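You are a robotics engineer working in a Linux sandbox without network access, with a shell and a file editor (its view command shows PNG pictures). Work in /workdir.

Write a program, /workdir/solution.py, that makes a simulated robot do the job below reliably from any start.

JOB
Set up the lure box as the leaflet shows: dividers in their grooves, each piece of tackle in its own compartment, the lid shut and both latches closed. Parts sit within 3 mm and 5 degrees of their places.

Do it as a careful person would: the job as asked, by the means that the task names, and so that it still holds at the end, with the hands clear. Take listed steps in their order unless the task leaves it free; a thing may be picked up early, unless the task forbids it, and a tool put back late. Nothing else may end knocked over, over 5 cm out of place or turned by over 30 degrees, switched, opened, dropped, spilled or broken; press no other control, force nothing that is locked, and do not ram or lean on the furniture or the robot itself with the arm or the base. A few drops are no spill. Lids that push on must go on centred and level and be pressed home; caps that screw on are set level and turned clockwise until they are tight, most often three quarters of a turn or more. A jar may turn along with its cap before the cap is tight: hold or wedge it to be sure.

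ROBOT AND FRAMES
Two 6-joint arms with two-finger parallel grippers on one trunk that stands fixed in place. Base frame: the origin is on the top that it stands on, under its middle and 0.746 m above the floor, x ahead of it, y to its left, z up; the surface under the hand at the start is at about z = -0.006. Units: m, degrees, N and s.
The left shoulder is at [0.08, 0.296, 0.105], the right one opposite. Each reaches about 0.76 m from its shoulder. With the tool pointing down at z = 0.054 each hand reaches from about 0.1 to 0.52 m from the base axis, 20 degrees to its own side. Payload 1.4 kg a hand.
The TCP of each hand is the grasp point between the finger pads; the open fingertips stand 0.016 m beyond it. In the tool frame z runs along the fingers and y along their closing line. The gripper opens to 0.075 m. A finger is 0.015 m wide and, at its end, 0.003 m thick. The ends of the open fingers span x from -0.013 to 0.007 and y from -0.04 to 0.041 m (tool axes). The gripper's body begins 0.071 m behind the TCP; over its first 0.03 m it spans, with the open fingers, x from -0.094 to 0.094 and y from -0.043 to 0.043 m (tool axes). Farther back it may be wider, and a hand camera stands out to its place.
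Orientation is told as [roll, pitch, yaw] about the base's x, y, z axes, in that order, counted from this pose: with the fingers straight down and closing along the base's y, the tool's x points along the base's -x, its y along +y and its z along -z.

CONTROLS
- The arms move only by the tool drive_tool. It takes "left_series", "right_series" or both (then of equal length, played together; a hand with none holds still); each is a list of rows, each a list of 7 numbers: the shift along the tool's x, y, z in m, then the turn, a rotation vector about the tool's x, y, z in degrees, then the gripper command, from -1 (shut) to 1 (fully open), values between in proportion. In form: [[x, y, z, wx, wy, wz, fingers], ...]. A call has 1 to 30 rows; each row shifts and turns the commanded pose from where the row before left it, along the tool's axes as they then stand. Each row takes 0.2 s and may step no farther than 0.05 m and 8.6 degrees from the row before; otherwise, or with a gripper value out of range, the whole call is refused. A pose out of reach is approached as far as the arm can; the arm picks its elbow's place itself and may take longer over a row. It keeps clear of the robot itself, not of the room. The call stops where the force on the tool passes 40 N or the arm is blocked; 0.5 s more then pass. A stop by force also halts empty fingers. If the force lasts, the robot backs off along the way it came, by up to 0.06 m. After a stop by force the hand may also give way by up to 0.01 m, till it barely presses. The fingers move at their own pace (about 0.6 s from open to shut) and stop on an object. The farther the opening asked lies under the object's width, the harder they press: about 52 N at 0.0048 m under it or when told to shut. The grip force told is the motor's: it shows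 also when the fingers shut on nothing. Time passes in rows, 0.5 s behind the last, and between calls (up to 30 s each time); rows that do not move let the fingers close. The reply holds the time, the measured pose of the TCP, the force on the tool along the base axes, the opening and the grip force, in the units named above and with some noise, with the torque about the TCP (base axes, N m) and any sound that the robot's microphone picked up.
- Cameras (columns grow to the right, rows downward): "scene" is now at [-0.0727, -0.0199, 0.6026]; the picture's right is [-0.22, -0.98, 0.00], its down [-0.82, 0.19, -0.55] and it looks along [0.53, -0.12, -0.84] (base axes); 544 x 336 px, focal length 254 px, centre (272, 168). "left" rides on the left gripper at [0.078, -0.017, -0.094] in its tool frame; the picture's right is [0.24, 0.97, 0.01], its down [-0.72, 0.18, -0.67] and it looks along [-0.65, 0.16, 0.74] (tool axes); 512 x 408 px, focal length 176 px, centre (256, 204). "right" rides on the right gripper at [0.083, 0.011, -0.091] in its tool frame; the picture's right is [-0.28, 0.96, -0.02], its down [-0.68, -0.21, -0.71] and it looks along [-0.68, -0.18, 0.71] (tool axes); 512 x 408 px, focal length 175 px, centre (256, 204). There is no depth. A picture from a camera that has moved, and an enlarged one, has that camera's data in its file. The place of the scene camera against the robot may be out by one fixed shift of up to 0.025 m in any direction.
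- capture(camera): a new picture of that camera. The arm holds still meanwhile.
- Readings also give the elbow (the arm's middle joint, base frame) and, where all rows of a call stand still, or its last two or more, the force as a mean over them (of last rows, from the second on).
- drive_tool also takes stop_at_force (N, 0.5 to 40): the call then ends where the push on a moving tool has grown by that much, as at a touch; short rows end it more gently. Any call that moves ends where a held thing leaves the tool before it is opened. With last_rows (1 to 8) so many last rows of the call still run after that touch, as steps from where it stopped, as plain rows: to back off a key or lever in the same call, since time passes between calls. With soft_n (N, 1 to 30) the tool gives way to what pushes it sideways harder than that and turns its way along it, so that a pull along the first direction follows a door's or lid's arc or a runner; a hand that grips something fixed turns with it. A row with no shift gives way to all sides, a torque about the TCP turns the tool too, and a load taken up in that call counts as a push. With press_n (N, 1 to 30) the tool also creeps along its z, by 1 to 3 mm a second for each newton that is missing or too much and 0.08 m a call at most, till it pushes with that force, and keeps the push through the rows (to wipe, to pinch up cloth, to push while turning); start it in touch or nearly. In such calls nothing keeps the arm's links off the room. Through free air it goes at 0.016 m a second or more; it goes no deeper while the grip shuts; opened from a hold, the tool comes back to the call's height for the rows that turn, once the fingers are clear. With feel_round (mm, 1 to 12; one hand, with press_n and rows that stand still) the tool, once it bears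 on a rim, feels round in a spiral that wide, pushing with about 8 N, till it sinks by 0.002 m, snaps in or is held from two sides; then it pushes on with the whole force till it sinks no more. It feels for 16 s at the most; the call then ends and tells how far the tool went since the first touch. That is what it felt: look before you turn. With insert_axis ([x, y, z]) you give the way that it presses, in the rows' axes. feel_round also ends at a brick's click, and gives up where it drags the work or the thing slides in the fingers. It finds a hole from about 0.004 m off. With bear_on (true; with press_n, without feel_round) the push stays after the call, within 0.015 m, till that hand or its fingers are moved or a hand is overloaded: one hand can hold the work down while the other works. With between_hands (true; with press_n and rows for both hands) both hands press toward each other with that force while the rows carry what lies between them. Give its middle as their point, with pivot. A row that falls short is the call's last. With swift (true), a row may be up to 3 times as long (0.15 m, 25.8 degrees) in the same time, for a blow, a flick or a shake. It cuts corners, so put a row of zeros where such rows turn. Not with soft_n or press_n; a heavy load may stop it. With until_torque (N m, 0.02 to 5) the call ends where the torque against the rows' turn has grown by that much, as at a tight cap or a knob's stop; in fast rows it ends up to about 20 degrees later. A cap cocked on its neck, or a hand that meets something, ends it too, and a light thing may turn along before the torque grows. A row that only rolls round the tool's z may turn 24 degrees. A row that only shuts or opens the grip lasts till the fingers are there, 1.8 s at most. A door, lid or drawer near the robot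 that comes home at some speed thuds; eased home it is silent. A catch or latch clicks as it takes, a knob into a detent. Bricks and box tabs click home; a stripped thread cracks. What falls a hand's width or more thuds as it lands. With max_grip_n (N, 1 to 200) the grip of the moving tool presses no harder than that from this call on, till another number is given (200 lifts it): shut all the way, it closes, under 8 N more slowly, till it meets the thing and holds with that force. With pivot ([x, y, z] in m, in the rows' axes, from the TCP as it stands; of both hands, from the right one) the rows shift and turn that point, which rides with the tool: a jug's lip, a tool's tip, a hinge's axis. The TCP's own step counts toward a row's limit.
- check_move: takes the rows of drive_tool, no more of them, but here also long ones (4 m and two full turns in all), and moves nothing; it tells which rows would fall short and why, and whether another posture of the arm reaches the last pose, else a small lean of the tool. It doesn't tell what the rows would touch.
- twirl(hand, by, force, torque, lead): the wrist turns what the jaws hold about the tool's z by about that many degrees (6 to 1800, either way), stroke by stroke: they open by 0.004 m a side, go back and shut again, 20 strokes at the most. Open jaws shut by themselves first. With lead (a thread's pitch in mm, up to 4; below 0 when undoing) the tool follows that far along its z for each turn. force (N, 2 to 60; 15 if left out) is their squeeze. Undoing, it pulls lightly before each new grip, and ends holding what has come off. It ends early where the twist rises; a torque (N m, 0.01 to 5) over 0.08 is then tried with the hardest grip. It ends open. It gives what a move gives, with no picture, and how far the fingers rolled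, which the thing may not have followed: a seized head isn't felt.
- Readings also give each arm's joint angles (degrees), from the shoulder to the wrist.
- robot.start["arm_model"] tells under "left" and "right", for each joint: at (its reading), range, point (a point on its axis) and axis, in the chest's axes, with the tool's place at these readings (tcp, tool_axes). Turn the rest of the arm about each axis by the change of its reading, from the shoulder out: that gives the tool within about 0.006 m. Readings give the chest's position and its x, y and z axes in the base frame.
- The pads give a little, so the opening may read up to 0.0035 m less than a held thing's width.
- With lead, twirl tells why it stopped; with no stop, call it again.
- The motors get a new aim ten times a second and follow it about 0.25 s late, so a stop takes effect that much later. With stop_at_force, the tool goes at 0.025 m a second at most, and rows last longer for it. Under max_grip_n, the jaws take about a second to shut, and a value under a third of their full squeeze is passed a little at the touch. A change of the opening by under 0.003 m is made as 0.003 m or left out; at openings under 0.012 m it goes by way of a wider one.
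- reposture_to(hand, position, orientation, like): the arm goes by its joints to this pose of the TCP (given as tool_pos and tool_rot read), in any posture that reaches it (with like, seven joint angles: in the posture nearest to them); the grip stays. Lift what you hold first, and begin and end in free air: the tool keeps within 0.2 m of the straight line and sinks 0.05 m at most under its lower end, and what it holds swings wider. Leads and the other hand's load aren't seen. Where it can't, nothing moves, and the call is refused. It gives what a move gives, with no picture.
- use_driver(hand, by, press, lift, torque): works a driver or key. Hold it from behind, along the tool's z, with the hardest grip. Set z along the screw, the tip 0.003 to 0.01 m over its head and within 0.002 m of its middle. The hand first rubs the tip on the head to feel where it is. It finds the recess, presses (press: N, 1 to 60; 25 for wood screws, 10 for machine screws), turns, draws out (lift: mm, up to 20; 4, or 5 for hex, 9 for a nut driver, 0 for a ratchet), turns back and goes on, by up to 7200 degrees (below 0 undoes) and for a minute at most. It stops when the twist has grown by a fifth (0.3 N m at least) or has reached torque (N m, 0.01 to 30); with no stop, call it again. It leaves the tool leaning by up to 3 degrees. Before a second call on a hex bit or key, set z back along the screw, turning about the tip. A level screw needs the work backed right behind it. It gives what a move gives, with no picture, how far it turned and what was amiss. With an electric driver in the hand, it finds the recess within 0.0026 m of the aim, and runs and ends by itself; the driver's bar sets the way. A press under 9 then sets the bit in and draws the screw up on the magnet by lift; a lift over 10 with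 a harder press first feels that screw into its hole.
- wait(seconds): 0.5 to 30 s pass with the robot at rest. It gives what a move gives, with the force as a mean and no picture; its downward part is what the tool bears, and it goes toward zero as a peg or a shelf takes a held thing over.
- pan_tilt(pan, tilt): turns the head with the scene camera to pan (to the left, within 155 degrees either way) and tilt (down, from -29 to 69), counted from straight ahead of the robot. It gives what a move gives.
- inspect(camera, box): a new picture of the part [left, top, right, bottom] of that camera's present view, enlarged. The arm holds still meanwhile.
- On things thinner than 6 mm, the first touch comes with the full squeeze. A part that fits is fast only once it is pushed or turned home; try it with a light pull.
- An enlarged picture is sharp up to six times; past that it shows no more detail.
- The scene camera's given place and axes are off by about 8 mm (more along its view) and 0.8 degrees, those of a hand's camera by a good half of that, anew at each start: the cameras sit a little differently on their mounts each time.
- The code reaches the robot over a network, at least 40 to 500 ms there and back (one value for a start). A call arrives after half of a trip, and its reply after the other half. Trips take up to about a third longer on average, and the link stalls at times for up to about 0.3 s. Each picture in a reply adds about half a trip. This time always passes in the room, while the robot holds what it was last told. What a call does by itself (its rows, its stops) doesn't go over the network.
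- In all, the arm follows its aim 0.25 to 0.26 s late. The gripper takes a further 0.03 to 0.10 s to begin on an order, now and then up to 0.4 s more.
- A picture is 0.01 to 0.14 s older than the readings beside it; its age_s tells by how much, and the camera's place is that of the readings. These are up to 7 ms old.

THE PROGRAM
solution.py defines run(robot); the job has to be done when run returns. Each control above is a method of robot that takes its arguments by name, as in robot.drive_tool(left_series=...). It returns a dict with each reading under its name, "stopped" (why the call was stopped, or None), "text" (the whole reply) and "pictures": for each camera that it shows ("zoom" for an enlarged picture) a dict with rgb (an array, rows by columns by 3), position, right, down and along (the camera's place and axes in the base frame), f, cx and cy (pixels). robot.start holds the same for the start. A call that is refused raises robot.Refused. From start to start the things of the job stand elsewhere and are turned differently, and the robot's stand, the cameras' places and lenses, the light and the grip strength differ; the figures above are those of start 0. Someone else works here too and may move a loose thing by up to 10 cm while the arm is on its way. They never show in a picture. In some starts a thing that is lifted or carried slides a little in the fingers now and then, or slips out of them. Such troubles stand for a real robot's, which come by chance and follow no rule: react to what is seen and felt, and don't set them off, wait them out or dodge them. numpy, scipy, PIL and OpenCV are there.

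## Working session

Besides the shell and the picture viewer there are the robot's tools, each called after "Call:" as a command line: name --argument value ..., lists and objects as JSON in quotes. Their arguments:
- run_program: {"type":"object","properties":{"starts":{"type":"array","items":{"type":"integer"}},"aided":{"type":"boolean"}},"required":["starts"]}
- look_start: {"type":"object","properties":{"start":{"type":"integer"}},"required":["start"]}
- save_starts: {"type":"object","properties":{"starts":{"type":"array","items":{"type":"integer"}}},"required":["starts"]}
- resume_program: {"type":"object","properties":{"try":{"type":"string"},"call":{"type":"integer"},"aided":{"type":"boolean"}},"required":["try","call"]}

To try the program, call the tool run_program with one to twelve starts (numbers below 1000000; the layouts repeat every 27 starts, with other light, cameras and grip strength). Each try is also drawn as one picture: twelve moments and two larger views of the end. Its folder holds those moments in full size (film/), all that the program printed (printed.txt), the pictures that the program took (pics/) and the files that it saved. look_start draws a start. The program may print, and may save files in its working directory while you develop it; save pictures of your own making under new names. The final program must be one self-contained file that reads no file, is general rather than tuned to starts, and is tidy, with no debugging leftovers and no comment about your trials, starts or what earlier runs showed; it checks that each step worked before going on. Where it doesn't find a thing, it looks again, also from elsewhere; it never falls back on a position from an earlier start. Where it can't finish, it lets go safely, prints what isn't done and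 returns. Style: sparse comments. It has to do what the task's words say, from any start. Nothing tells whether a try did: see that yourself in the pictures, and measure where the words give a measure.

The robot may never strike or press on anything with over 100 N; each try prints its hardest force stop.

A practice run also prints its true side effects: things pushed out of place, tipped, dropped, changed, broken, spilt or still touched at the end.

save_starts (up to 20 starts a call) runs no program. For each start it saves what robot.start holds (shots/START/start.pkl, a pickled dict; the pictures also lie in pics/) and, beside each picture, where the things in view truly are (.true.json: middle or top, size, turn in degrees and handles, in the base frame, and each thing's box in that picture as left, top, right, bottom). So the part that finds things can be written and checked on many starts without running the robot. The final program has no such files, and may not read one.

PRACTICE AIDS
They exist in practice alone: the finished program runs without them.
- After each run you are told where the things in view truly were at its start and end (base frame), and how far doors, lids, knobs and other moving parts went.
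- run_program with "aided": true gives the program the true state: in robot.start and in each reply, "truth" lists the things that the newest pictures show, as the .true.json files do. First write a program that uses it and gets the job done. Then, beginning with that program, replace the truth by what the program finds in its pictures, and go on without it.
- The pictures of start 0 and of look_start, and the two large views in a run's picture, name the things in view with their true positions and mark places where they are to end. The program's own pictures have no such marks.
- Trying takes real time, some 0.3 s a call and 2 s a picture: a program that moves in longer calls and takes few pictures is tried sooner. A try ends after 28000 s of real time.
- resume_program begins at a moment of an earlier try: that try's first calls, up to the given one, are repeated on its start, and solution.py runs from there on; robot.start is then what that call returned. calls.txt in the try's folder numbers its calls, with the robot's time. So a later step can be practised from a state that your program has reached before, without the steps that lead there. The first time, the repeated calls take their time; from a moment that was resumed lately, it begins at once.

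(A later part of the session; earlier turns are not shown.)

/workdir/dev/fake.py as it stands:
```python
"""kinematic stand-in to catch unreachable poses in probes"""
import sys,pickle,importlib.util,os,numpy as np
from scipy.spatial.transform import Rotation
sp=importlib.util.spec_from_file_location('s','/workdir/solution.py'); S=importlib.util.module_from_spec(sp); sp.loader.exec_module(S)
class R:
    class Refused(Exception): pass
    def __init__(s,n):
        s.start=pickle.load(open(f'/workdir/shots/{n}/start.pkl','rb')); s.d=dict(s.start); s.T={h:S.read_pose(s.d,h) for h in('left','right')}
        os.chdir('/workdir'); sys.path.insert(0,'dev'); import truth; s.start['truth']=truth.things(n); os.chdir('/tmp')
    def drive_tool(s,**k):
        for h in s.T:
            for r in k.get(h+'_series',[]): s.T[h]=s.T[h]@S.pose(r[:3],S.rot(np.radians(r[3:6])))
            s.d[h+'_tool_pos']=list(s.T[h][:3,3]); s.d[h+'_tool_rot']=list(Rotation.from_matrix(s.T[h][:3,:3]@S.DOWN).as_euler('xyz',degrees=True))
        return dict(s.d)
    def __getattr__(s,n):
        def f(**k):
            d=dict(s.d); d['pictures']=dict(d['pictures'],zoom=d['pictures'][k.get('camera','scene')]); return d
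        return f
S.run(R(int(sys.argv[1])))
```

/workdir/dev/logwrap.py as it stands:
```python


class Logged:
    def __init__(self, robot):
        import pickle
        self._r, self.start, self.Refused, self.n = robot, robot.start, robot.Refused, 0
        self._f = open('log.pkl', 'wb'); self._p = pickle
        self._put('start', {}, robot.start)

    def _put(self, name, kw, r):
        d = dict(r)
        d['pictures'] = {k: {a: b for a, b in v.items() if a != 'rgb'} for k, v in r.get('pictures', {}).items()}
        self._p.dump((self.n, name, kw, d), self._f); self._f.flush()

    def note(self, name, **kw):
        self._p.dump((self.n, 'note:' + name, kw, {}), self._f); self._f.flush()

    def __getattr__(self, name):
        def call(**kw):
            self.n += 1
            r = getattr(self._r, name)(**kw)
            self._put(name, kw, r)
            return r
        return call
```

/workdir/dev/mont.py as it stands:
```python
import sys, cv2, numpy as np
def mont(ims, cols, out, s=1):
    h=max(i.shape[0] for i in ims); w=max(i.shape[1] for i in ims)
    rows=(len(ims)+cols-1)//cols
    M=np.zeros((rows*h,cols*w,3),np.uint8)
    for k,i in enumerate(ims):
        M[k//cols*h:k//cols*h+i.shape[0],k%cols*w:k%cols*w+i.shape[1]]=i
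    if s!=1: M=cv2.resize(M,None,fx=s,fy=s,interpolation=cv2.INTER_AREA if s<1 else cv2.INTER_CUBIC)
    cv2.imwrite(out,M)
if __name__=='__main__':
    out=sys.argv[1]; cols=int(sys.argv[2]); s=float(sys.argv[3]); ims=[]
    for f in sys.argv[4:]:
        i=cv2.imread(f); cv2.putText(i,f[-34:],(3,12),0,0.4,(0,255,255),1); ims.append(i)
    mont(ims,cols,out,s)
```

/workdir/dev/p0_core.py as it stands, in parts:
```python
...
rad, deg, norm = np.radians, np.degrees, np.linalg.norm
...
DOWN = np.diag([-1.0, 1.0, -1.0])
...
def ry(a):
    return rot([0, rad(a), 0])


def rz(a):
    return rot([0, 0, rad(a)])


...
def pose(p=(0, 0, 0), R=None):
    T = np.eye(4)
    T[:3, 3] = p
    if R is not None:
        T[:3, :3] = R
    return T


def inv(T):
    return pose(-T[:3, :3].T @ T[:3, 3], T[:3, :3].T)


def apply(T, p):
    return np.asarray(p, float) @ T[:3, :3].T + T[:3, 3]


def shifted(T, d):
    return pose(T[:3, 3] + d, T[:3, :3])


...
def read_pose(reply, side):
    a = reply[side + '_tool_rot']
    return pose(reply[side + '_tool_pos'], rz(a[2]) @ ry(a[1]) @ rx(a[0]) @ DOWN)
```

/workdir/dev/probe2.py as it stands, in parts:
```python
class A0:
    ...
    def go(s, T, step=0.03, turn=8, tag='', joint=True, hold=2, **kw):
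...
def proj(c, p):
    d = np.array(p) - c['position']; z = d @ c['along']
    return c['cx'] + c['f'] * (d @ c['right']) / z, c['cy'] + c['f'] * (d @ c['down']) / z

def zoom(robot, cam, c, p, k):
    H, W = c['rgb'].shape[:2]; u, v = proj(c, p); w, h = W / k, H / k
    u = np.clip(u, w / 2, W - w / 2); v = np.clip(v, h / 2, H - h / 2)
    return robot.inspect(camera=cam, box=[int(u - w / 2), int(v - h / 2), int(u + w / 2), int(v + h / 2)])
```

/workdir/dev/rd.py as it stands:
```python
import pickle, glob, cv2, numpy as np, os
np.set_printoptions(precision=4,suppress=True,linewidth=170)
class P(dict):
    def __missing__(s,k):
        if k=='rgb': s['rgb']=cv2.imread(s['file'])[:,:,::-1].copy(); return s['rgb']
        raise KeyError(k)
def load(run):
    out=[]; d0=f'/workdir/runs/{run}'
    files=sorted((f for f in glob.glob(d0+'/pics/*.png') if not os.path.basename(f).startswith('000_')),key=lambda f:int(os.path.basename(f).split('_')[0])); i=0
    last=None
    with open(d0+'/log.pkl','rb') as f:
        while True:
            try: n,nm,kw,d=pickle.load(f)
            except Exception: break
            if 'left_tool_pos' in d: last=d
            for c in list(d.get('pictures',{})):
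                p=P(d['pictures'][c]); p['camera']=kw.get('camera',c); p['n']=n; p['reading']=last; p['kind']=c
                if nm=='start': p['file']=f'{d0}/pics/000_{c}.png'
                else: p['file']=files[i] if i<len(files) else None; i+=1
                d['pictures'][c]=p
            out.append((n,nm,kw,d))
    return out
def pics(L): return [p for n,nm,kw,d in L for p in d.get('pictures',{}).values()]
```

View /workdir/pics/a.png

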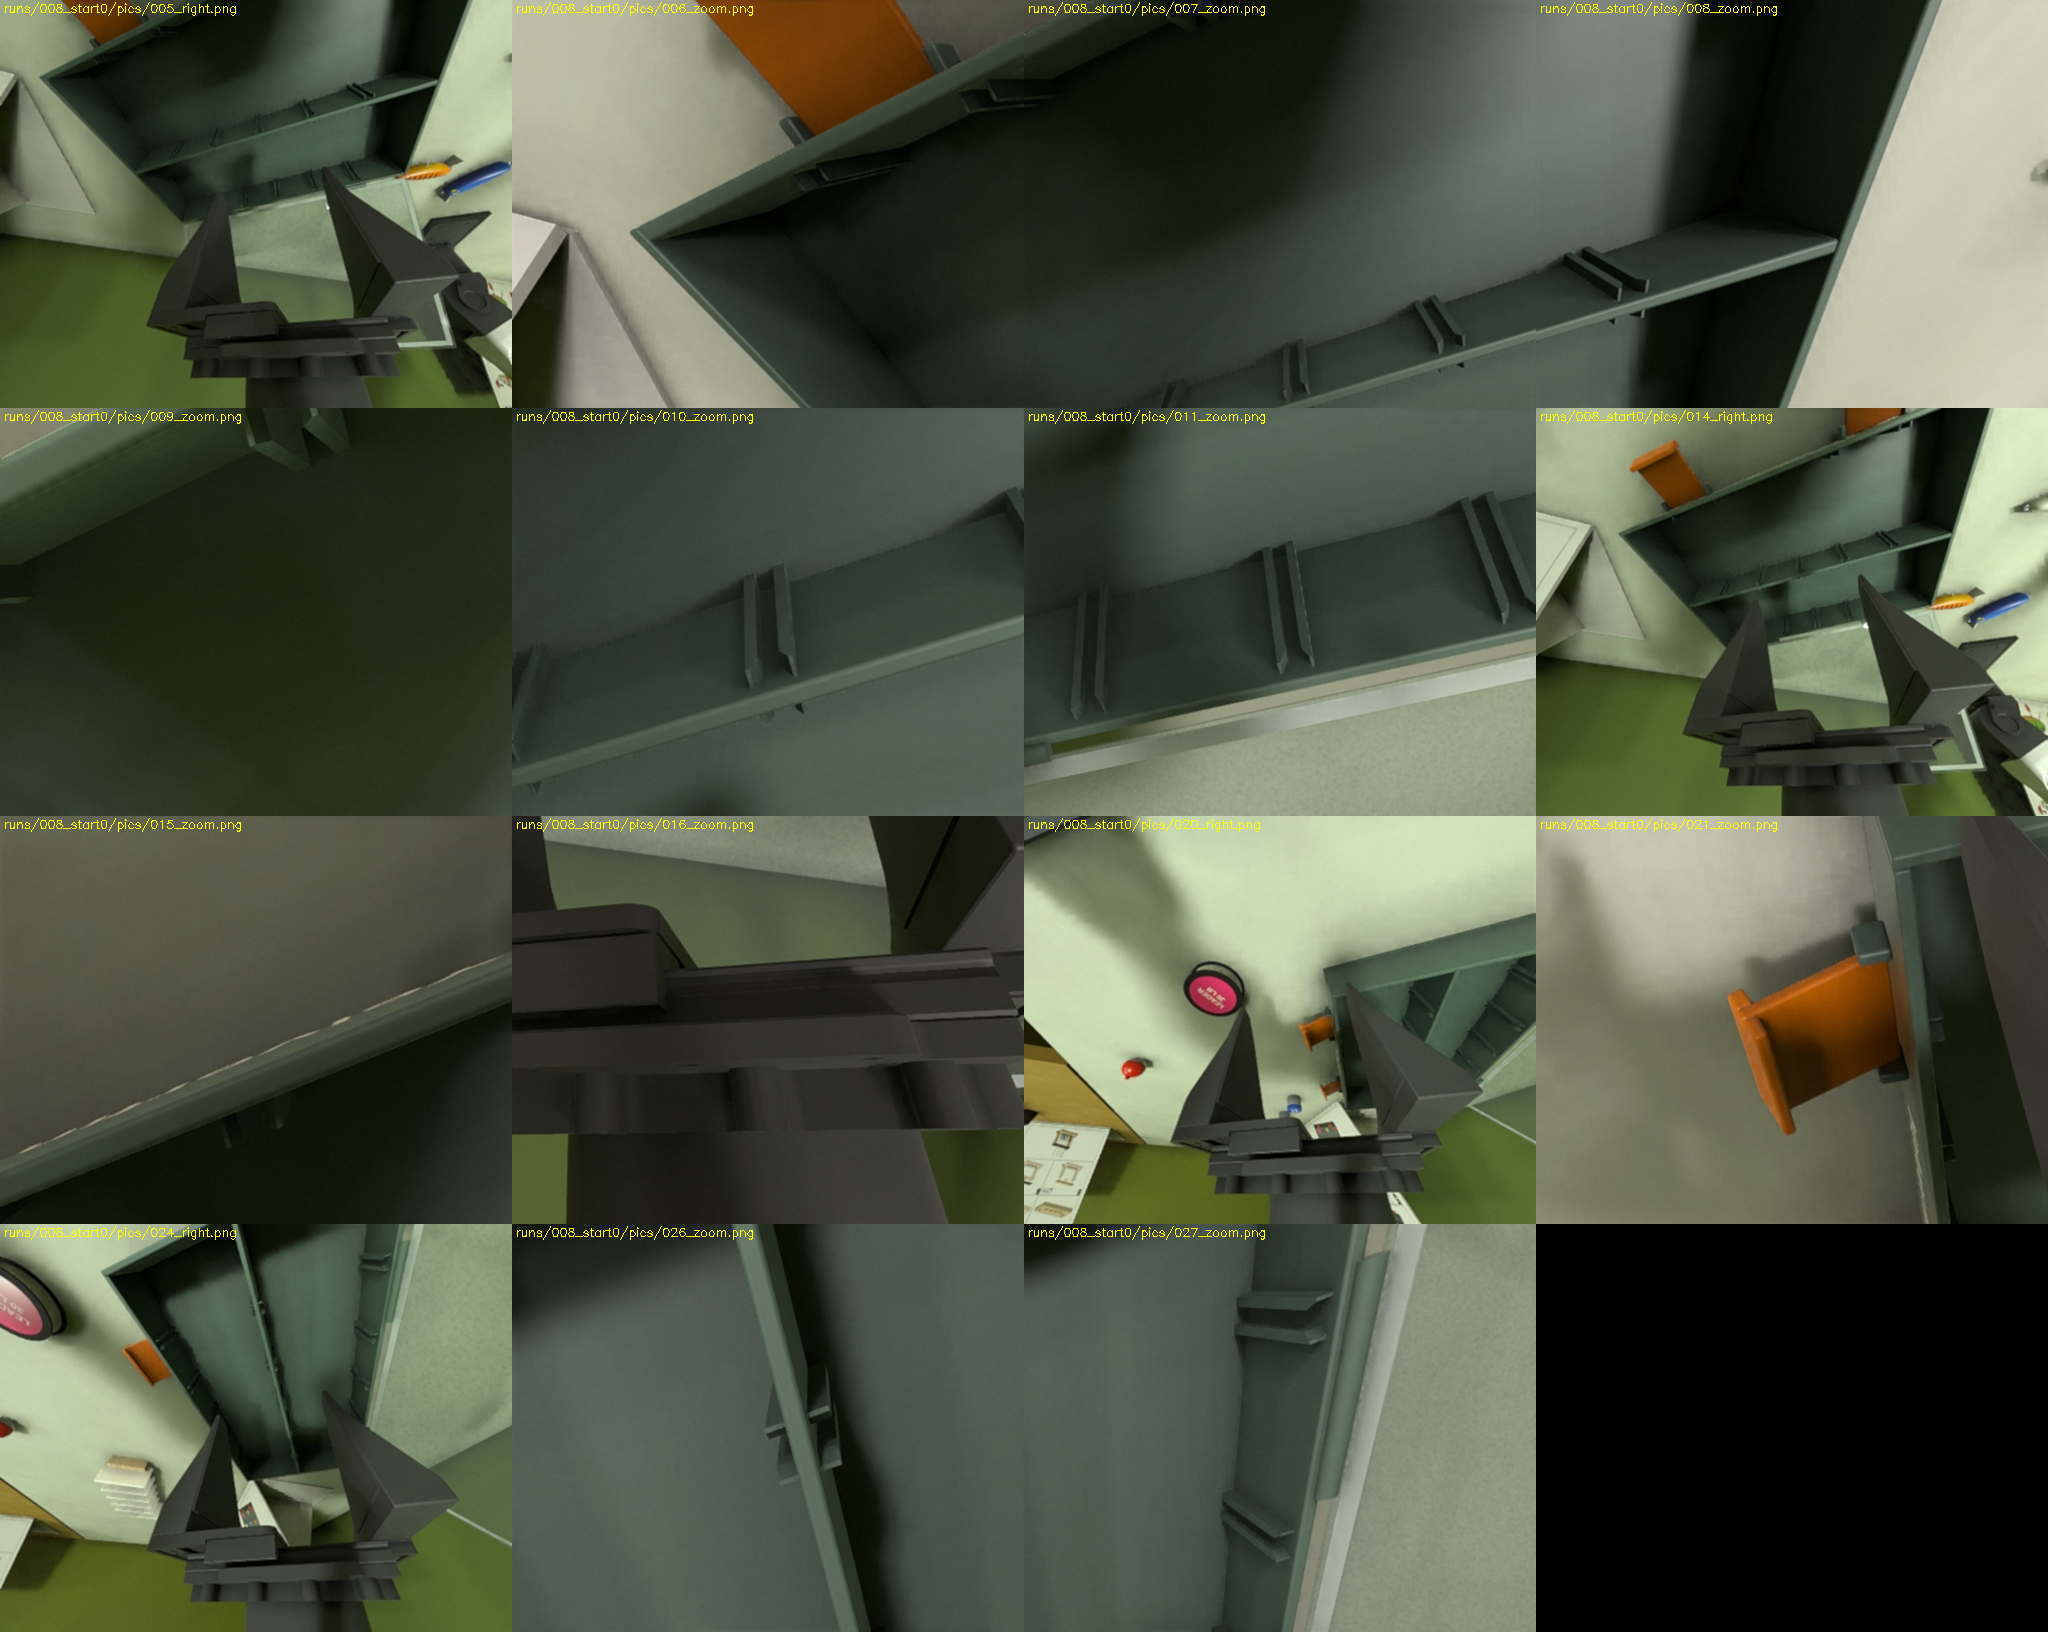

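View /workdir/pics/b.png

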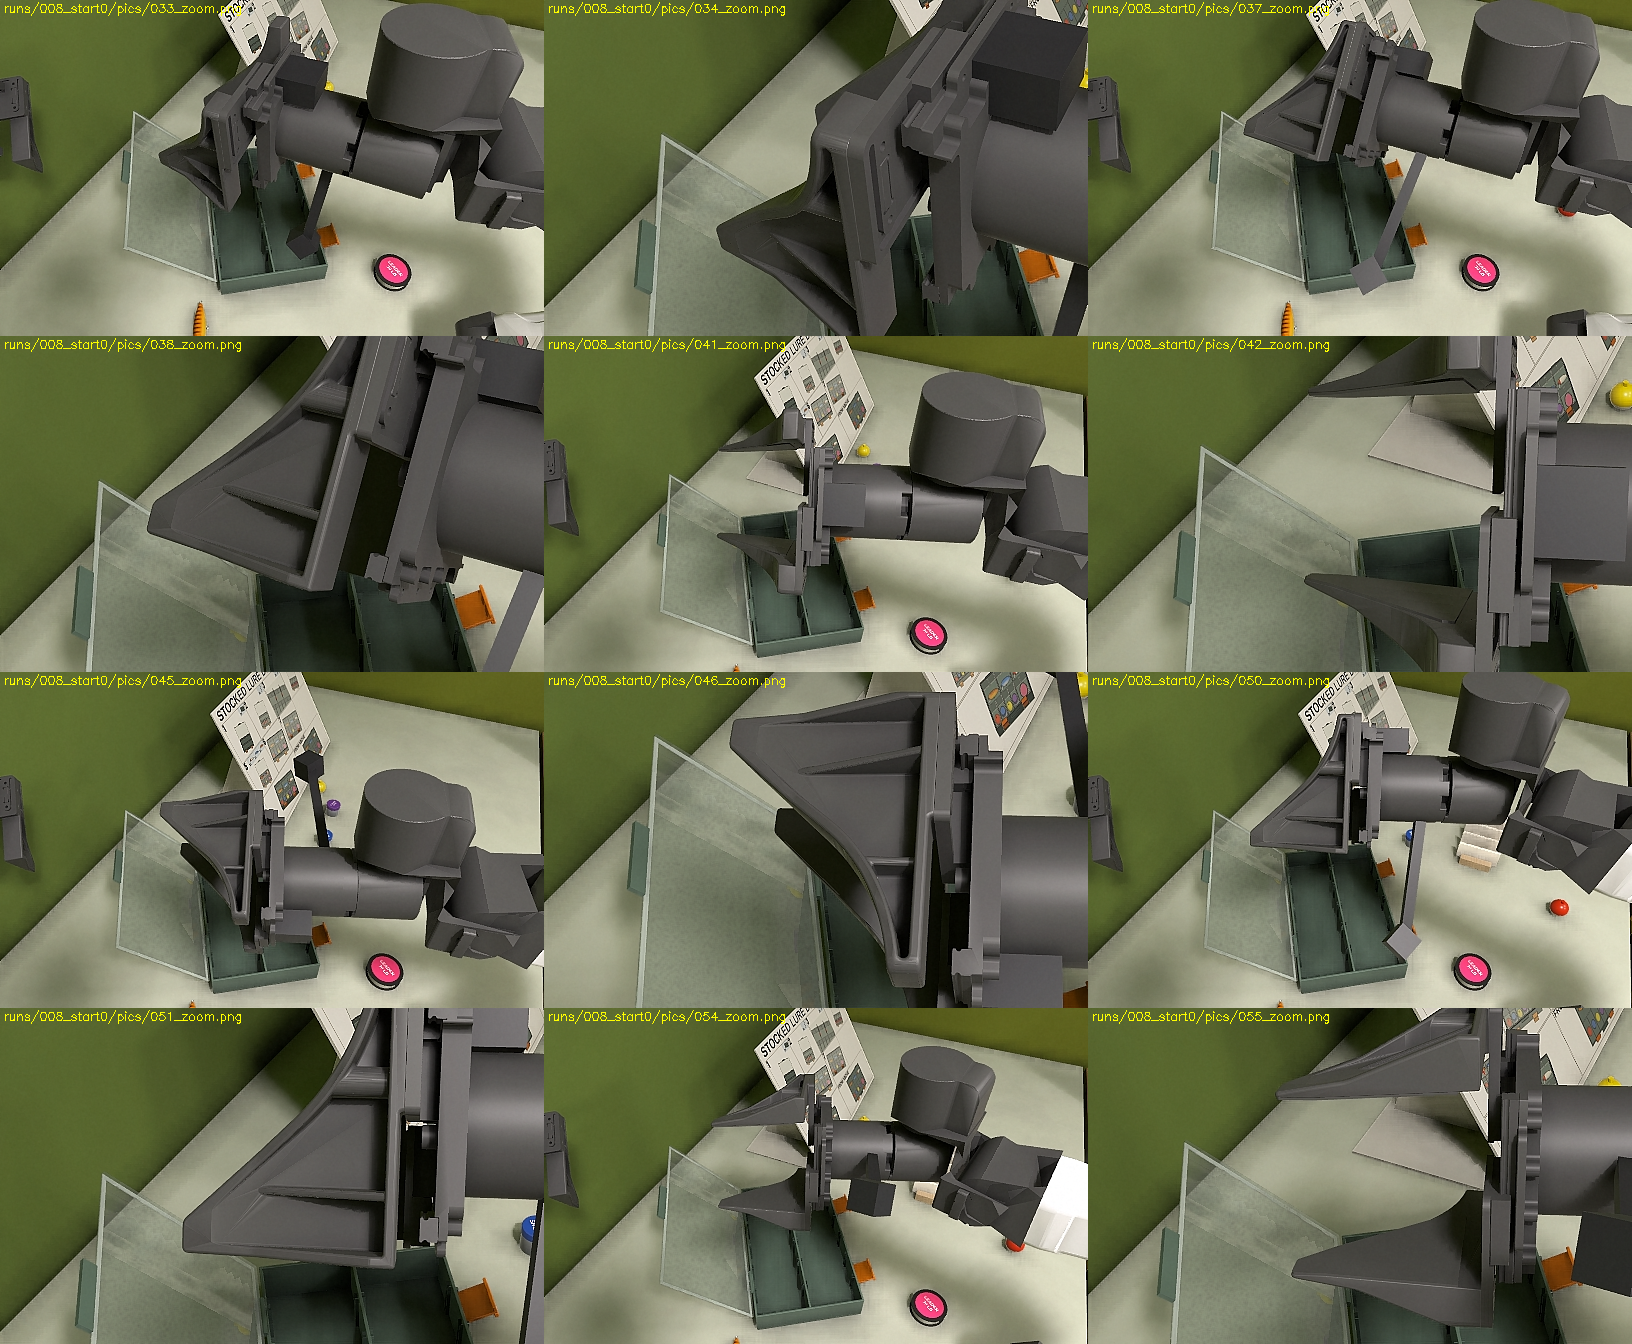

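```bash
cd /workdir; cat > dev/m1.py <<'E'
import sys; sys.path.insert(0,'dev')
from rd import *
from p0_core import *
from mont import mont
L=load('008_start0'); P={int(os.path.basename(p['file'])[:3]):p for p in pics(L)}
def camT(p): return pose(p['position'],np.array([p['right'],p['down'],p['along']]).T)
def rect(p,T,o,a,b,ra,rb,s=4000):
    A,B=np.meshgrid(np.arange(ra[0],ra[1],1/s),np.arange(rb[0],rb[1],1/s))
    X=np.array(o)+A[...,None]*np.array(a)+B[...,None]*np.array(b)
    C=apply(inv(camT(p))@T,X); u=p['cx']+p['f']*C[...,0]/C[...,2]-.5; v=p['cy']+p['f']*C[...,1]/C[...,2]-.5
    im=cv2.remap(p['rgb'],u.astype('f4'),v.astype('f4'),cv2.INTER_CUBIC)[:,:,::-1].copy()
    im=np.clip(im*1.5,0,255).astype('u1')
    for k in range(int(np.ceil(ra[0]*100)),int(ra[1]*100)+1):
        x=int((k/100-ra[0])*s); im[:,x:x+1]=im[:,x:x+1]*0.7+np.array([0,70,70]); 
        if k%2==0: cv2.putText(im,str(k),(x,10),0,0.4,(0,255,255))
    for k in range(int(np.ceil(rb[0]*100)),int(rb[1]*100)+1):
        y=int((k/100-rb[0])*s); im[y:y+1]=im[y:y+1]*0.7+np.array([0,70,70]); cv2.putText(im,str(k),(0,y),0,0.4,(0,255,255))
    return im
if __name__=='__main__':
    ims=[]
    for k in (46,51,50,55,42):
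        p=P[k]; T=read_pose(p['reading'],'right'); c=apply(inv(T),p['position']); print(k,c)
    T=lambda k: read_pose(P[k]['reading'],'right')
    ims.append(rect(P[46],T(46),[0,np.sign(apply(inv(T(46)),P[46]['position'])[1])*0.042,0],[1,0,0],[0,0,1],(-.11,.05),(-.1,.04)))
    ims.append(rect(P[50],T(50),[0,0,0],[1,0,0],[0,0,1],(-.16,.16),(-.24,.04),2000))
    ims.append(rect(P[55],T(55),[0.005,0,0],[0,1,0],[0,0,1],(-.08,.08),(-.1,.04)))
    mont(ims,3,'pics/a.png')
E
python3 dev/m1.py
```

```text
46 [-0.1513 -0.3102 -0.0903]
51 [-0.0383  0.342  -0.0803]
50 [-0.0383  0.342  -0.0803]
55 [ 0.3076  0.1459 -0.0848]
42 [-0.3459 -0.024  -0.091 ]
```

View /workdir/pics/a.png

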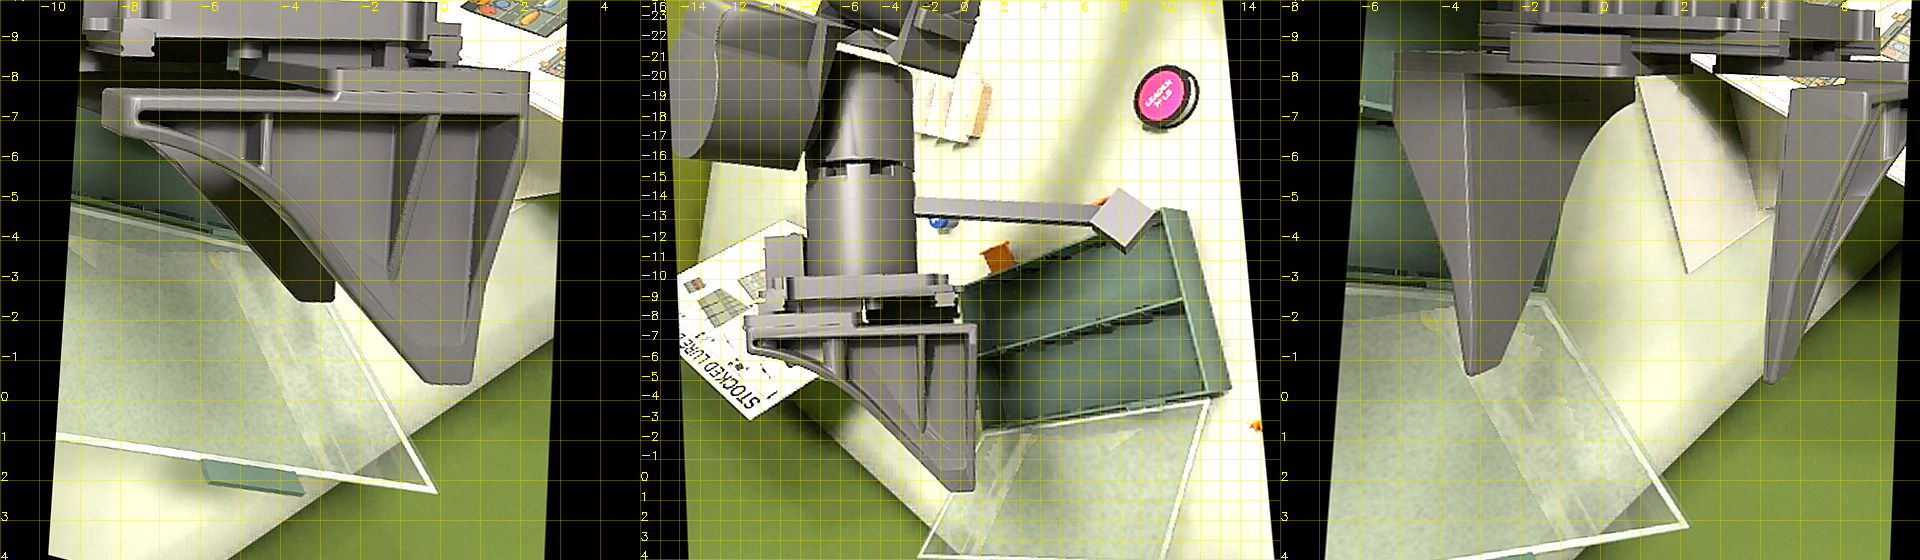

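```bash
cd /workdir; cat > dev/r2.py <<'E'

def run(robot):
    np.set_printoptions(suppress=True, linewidth=200)
    robot = Logged(robot); R = A0(robot, 'right'); L = A0(robot, 'left')
    B = pose([0.358,-0.045,-0.006], rz(4))
    def st(tag):
        r=robot.capture(camera='scene')
        print('   ',tag,[(t['name'],t['centre'],t.get('now',t.get('yaw'))) for t in r['truth'] if 'lure box' in t['name']])
    def lidp(a,r,x,off): return apply(B,[x,0.089-r*np.cos(rad(a))+off*np.sin(rad(a)),0.045+r*np.sin(rad(a))+off*np.cos(rad(a))])
    def snd(r): print('      ',[l for l in r['text'].split('\n') if not l.startswith(('left','right','chest','head','time'))])
    L.g=-1
    Rm=rz(-25)@ry(-65)@DOWN
    L.go(pose([0.30,0.25,0.14],rz(-10)@ry(-20)@DOWN))
    L.go(pose(lidp(130,0.15,-0.05,0.04),Rm))
    for a in (120,110,100):
        L.go(pose(lidp(a,0.15,-0.05,0.008),Rm),step=0.008,hold=0)
    st('100')
    L.go(pose(lidp(100,0.15,-0.05,0.05),Rm),step=0.008); st('off')
    for a in (100,90,80):
        snd(L.go(pose(lidp(a,0.15,-0.05,0.008),Rm),step=0.008,hold=0))
    st('80')
    for a in (70,60,50):
        snd(L.go(pose(lidp(a,0.15,-0.05,0.008),Rm),step=0.008,hold=0))
    st('50')
    Rm=rz(-45)@ry(-30)@DOWN
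    for a in (40,30,20):
        snd(L.go(pose(lidp(a,0.15,-0.05,0.01),Rm),step=0.008,hold=0))
    st('20')
    snd(L.go(pose(lidp(0,0.15,-0.05,0.0),Rm),step=0.008,hold=0)); st('0')
    L.go(shifted(L.cmd,[0,0.2,0.1]))
    R.g=-1; Rm=rz(64)@ry(-20)@DOWN
    R.go(pose(apply(B,[-0.075,-0.14,0.12]),Rm))
    R.go(pose(apply(B,[-0.075,-0.14,0.026]),Rm)); st('pre')
    for y,z in ((-0.12,0.026),(-0.11,0.034),(-0.104,0.04),(-0.10,0.042),(-0.096,0.042),(-0.092,0.042),(-0.088,0.042),(-0.08,0.042)):
        snd(R.go(pose(apply(B,[-0.075,y,z]),Rm),step=0.004)); r=robot.inspect(camera='right',box=[170,60,370,220])
        print('   ',y,[(t['name'],t['centre'],t.get('now',t.get('yaw'))) for t in r['truth'] if 'lure box' in t['name']])
    print([t for t in r['truth'] if 'latch' in t['name']])
    R.go(pose(apply(B,[-0.075,-0.14,0.12]),Rm)); R.go(shifted(R.cmd,[0,-0.15,0]))
    c=robot.capture(camera='scene')['pictures']['scene']; zoom(robot,'scene',c,apply(B,[0,-0.06,0.04]),3.5); zoom(robot,'scene',c,apply(B,[-0.05,-0.085,0.04]),6)
E
cat dev/p0_core.py dev/logwrap.py dev/probe2.py dev/r2.py > solution.py; sed -i "s/s.start\['truth'\]=truth.things(n)/s.d['truth']=s.start['truth']=truth.things(n)/" dev/fake.py; python3 dev/fake.py 0 2>&1 | tail -1
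```

```text
44  0.0 None [0. 0. 0.] [-0.  0. -0.] dq [ 0.  0. -0. -0.  0.  0.] F [-0.2, 0.6, -0.2] w 0.0749
```

Call:
save_starts --starts '[27,54,28,55,1009,40]'

```text
shots/27: start.pkl, pics/000_scene.true.json, pics/000_right.true.json, pics/000_left.true.json
shots/54: start.pkl, pics/000_scene.true.json, pics/000_right.true.json, pics/000_left.true.json
shots/28: start.pkl, pics/000_scene.true.json, pics/000_right.true.json, pics/000_left.true.json
shots/55: start.pkl, pics/000_scene.true.json, pics/000_right.true.json, pics/000_left.true.json
shots/1009: start.pkl, pics/000_scene.true.json, pics/000_right.true.json, pics/000_left.true.json
shots/40: start.pkl, pics/000_scene.true.json, pics/000_right.true.json, pics/000_left.true.json
```

Call:
run_program --starts '[0]' --aided true

```text
start 0: the program ran to its end; ended at 63 s after 47 calls; force stops 0; side effects: none; picture: runs/010_start0/film.png
truly, at the start (base frame, m): lure box middle [0.358, -0.045, 0.017], turned 4.0 degrees; divider middle [0.463, -0.333, 0.02], turned -30.0 degrees; divider middle [0.492, -0.35, 0.02], turned -30.0 degrees; divider middle [0.522, -0.367, 0.02], turned -30.0 degrees; divider middle [0.551, -0.384, 0.02], turned -30.0 degrees; divider middle [0.581, -0.401, 0.02], turned -30.0 degrees; divider middle [0.621, -0.397, 0.02], turned -29.0 degrees; round bobber middle [0.33, -0.441, 0.011], turned -35.0 degrees; split shot tub middle [0.531, -0.217, 0.008], turned -176.0 degrees; round bobber middle [0.707, -0.245, 0.011], turned 85.0 degrees; swivel tub middle [0.627, -0.259, 0.008], turned 138.0 degrees; leader spool middle [0.226, -0.245, 0.003], turned -155.0 degrees; small crankbait middle [0.168, 0.064, 0.003], turned -3.0 degrees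; small crankbait middle [0.096, 0.1, 0.003], turned -145.0 degrees; small crankbait middle [0.101, -0.046, 0.003], turned 1.0 degrees; lure box lid middle [0.348, 0.101, 0.105], turned to 130.0 degrees (shut 0.0, open 130.0)
truly, at the end (base frame, m): lure box middle [0.366, -0.018, 0.017], turned -3.0 degrees; divider middle [0.463, -0.333, 0.02], turned -30.0 degrees; divider middle [0.492, -0.35, 0.02], turned -30.0 degrees; divider middle [0.522, -0.367, 0.02], turned -30.0 degrees; divider middle [0.551, -0.384, 0.02], turned -30.0 degrees; divider middle [0.581, -0.401, 0.02], turned -30.0 degrees; divider middle [0.621, -0.397, 0.02], turned -29.0 degrees; round bobber middle [0.33, -0.441, 0.011], turned -35.0 degrees; split shot tub middle [0.531, -0.217, 0.008], turned -176.0 degrees; round bobber middle [0.707, -0.245, 0.011], turned 85.0 degrees; swivel tub middle [0.627, -0.259, 0.008], turned 138.0 degrees; leader spool middle [0.226, -0.245, 0.003], turned -155.0 degrees; small crankbait middle [0.168, 0.064, 0.003], turned -3.0 degrees; small crankbait middle [0.096, 0.1, 0.003], turned -145.0 degrees; small crankbait middle [0.101, -0.046, 0.003], turned 1.0 degrees; lure box lid middle [0.366, -0.016, 0.041], turned to -0.0 degrees (shut 0.0, open 130.0)
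truly, parts that move: lure box lid turns from 0 (shut) to 130 (open) degrees: 130 at the start, -0 to 130 on the way, -0 at the end; left lure box latch turns from 0 (shut) to 70 (open) degrees: 70 at the start, 56.9 to 70 on the way, 60.2 at the end; right lure box latch turns from 0 (shut) to 70 (open) degrees: 70 at the start, 70 to 70 on the way, 70 at the end
 [0.29, -0.135, 0.026], 58.1), ('lure box lid', [0.363, -0.031, 0.041], -0.0), ('right lure box latch', [0.44, -0.134, 0.022], 70.0)]
33  49.7 None [-3.6 -6.5 -2.4] [-0.5  0.1 -0. ] dq [-0.59 -0.87  1.31  0.04  0.17 -0.65] F [-3.6, -4.5, -0.6] w 0.0
       []
    -0.1 [('lure box', [0.364, -0.031, 0.017], 1.0), ('left lure box latch', [0.29, -0.133, 0.026], 56.9), ('lure box lid', [0.364, -0.029, 0.041], -0.0), ('right lure box latch', [0.44, -0.133, 0.022], 70.0)]
35  51.5 None [-3.9 -7.2 -2.2] [-0.7  0.4 -0.1] dq [-0.61 -0.77  1.13  0.42  0.26 -0.62] F [-3.9, -5.6, -1.1] w 0.0
       []
    -0.096 [('lure box', [0.364, -0.029, 0.017], 0.0), ('left lure box latch', [0.289, -0.13, 0.026], 58.3), ('lure box lid', [0.364, -0.027, 0.041], -0.0), ('right lure box latch', [0.439, -0.131, 0.022], 70.0)]
37  53.2 None [-4.8 -8.1 -2.7] [-0.9  0.5 -0.1] dq [-0.63 -0.81  1.26  0.56  0.26 -0.68] F [-4.4, -4.5, -0.8] w 0.0
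       []
    -0.092 [('lure box', [0.364, -0.027, 0.017], -1.0), ('left lure box latch', [0.288, -0.127, 0.025], 60.2), ('lure box lid', [0.364, -0.025, 0.041], -0.0), ('right lure box latch', [0.438, -0.13, 0.022], 70.0)]
39  55.1 None [-5.3 -7.9 -2.4] [-0.8  0.6 -0. ] dq [-0.57 -0.87  1.25  0.68  0.18 -0.62] F [-3.9, -5.4, -0.5] w 0.0
       []
    -0.088 [('lure box', [0.365, -0.024, 0.017], -1.0), ('left lure box latch', [0.288, -0.123, 0.025], 61.0), ('lure box lid', [0.365, -0.022, 0.041], -0.0), ('right lure box latch', [0.437, -0.128, 0.022], 70.0)]
41  57.2 None [-6.1 -8.2 -2.4] [-1.   0.9  0. ] dq [-0.5  -0.73  1.09  1.06  0.13 -0.6 ] F [-4.8, -5.6, -1.1] w 0.0
       []
    -0.08 [('lure box', [0.366, -0.018, 0.017], -3.0), ('left lure box latch', [0.286, -0.117, 0.024], 65.2), ('lure box lid', [0.366, -0.016, 0.041], -0.0), ('right lure box latch', [0.436, -0.124, 0.022], 70.0)]
[{'name': 'left lure box latch', 'centre': [0.286, -0.117, 0.024], 'handles': [[0.286, -0.128, 0.024]], 'moves': 'turns', 'axis': [1.0, -0.05, 0.0], 'pivot': [0.287, -0.1, 0.016], 'now': 65.2, 'shut_open': [0.0, 70.0]}, {'name': 'right lure box latch', 'centre': [0.436, -0.124, 0.022], 'handles': [[0.436, -0.136, 0.022]], 'moves': 'turns', 'axis': [1.0, -0.05, 0.0], 'pivot': [0.437, -0.107, 0.016], 'now': 70.0, 'shut_open': [0.0, 70.0]}]
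43  59.5 None [-0.9 -0.1 -8.2] [-0.8  0.8 -0.1] dq [ 0.37  0.88  1.01 -0.87  0.53  0.32] F [0.0, 2.4, -2.9] w 0.0
44  61.9 None [-1.5  2.1 -6.9] [-0.5  1.3 -0.2] dq [ 0.97  0.59  1.02 -0.83  0.84  1.14] F [2.3, 1.3, -3.0] w 0.0
```

```bash
cd /workdir; python3 dev/mont.py pics/m0.png 3 0.9 $(for i in 27 54 40 28 55 1009; do echo shots/$i/pics/000_scene.png; done); r=$(ls -d runs/* | tail -1); echo $r; head -42 $r/printed.txt | grep -v '^ *\[\]' | cut -c1-210;  python3 dev/mont.py pics/a.png 5 0.7 $(ls $r/pics/*.png | tail -n +4)
```

```text
runs/010_start0
1  1.9 None [-1.2 -1.8  0.8] [-0.4  0.8  0.5] dq [-0.09  0.47 -0.64  0.85  0.36 -0.75] F [3.5, -1.5, 2.0] w 0.0
2  4.5 None [0.  0.8 2. ] [ 0.8  0.7 -0.4] dq [ 0.44  0.67 -1.36  1.66  0.65  0.58] F [3.9, 0.9, 3.3] w 0.0
3  6.9 None [-0.7  1.8 -5.1] [ 0.7  0.1 -0.7] dq [ 0.53 -0.31  0.99 -0.42  0.94  0.95] F [0.1, 4.4, -5.4] w 0.0
4  8.5 None [-1.2  2.7 -5.8] [ 0.8  0.2 -0.6] dq [ 0.45 -0.51  1.17 -0.3   0.81  0.87] F [-0.4, 4.0, -4.4] w 0.0
5  10.0 None [-1.3  4.5 -6.6] [ 1.   0.4 -0.6] dq [ 0.57 -0.63  1.23  0.07  0.86  0.9 ] F [0.1, 4.0, -3.6] w 0.0
    100 [('lure box', [0.358, -0.045, 0.017], 4.0), ('lure box lid', [0.351, 0.059, 0.125], 99.2)]
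7  12.6 None [ 3.3 -4.3  6.7] [-1.  -0.8  0.5] dq [-0.43  0.81 -0.94 -0.93 -0.81 -0.57] F [0.7, -4.8, 2.8] w 0.0
    off [('lure box', [0.358, -0.045, 0.017], 4.0), ('lure box lid', [0.35, 0.075, 0.121], 109.7)]
9  15.0 None [-2.8  7.4 -9.4] [ 1.9  1.  -0.6] dq [ 0.71 -0.79  1.24  1.19  0.99  0.98] F [-1.2, 4.9, -3.8] w 0.0
10  16.5 None [ -3.4   8.3 -10.2] [ 2.2  1.2 -0.6] dq [ 0.62 -0.75  1.16  1.71  1.01  0.88] F [-0.7, 4.2, -3.6] w 0.0
11  18.1 None [ -2.9   7.1 -10.8] [ 2.2  1.2 -0.7] dq [ 0.5  -0.49  1.27  1.24  1.03  0.79] F [-0.9, 5.2, -3.0] w 0.0
    80 [('lure box', [0.358, -0.045, 0.017], 4.0), ('lure box lid', [0.356, -0.011, 0.107], 49.8)]
13  19.9 None [-2.5  8.1 -8.5] [ 2.1  1.1 -0.6] dq [ 0.54 -0.68  1.01  1.62  0.98  0.74] F [-1.2, 6.2, -3.7] w 0.0
       ['heard: thud']
14  21.4 None [-2.4  8.5 -7.8] [ 2.1  1.1 -0.6] dq [ 0.52 -0.75  0.99  1.73  1.    0.68] F [-0.6, 5.6, -2.8] w 0.0
15  23.0 None [-0.7  9.6 -7. ] [ 2.1  0.9 -0.5] dq [ 0.75 -0.82  1.05  1.58  1.07  0.88] F [-0.9, 6.1, -2.3] w 0.0
    50 [('lure box', [0.358, -0.045, 0.017], 4.0), ('lure box lid', [0.358, -0.043, 0.041], -0.0)]
17  25.9 None [ 2.2 -2.5  4.5] [-1.6 -2.1  1.2] dq [-0.44 -1.45  1.79 -2.69 -1.62 -0.97] F [-4.3, 6.3, -3.7] w 0.0
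18  27.4 None [-2.   8.4  0.3] [0.8 0.5 0.2] dq [ 0.33 -1.04  1.11  0.86 -0.    0.1 ] F [-3.6, 7.1, -2.4] w 0.0
19  29.0 None [ 2.1  4.2 10.5] [-0.5 -0.4 -0.2] dq [ 0.53 -1.27 -0.33  0.92  0.29  0.62] F [1.5, 1.5, 1.7] w 0.0
    20 [('lure box', [0.358, -0.045, 0.017], 4.0), ('lure box lid', [0.358, -0.043, 0.041], -0.0), ('left lure box latch', [0.291, -0.153, 0.022], 70.0)]
21  31.7 None [ 3.9  0.  20.9] [-1.5 -0.8 -0.2] dq [ 0.51 -1.99 -1.23  1.47  0.44  0.57] F [1.6, -0.8, 7.8] w 0.0
    0 [('lure box', [0.36, -0.049, 0.017], 5.0), ('left lure box latch', [0.294, -0.157, 0.022], 70.0)]
23  35.0 None [ 4.5 -6.3  0.5] [-0.  -0.7  0.3] dq [-0.66  1.14 -0.97 -0.74 -0.79 -0.6 ] F [3.0, -5.1, 2.4] w 0.0
24  38.7 None [ 0.2 -2.1 -1.8] [-1.   0.6  0. ] dq [ 0.03  0.78 -0.38  0.61  0.69 -0.19] F [4.7, -0.5, 2.4] w 0.0
25  40.7 None [ 1.4 -0.6  4.8] [-0.3 -0.7 -0.1] dq [ 0.15 -0.72 -0.5   0.72  0.61  0.06] F [0.5, -0.4, 3.6] w 0.0
    pre [('lure box', [0.36, -0.049, 0.017], 5.0), ('left lure box latch', [0.294, -0.157, 0.022], 70.0), ('right lure box latch', [0.443, -0.144, 0.022], 70.0), ('lure box lid', [0.36, -0.046, 0.041], -0.0)]
27  43.4 None [-3.2 -7.2  2.2] [-0.7 -0.1 -0.2] dq [-0.67 -1.35  0.62  1.11  0.52 -0.61] F [-3.3, -5.1, 2.3] w 0.0
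    -0.12 [('lure box', [0.361, -0.044, 0.017], 3.0), ('left lure box latch', [0.292, -0.15, 0.022], 70.0), ('lure box lid', [0.361, -0.042, 0.041], -0.0), ('right lure box latch', [0.442, -0.141, 0.022], 70.0)
29  45.7 None [-3.4 -6.1 -2. ] [-0.4  0.2  0. ] dq [-0.65 -0.74  1.09  0.19  0.09 -0.72] F [-4.2, -4.1, -2.7] w 0.0
    -0.11 [('lure box', [0.363, -0.037, 0.017], 2.0), ('left lure box latch', [0.291, -0.141, 0.023], 65.7), ('lure box lid', [0.363, -0.035, 0.041], -0.0), ('right lure box latch', [0.441, -0.137, 0.022], 70.0
```

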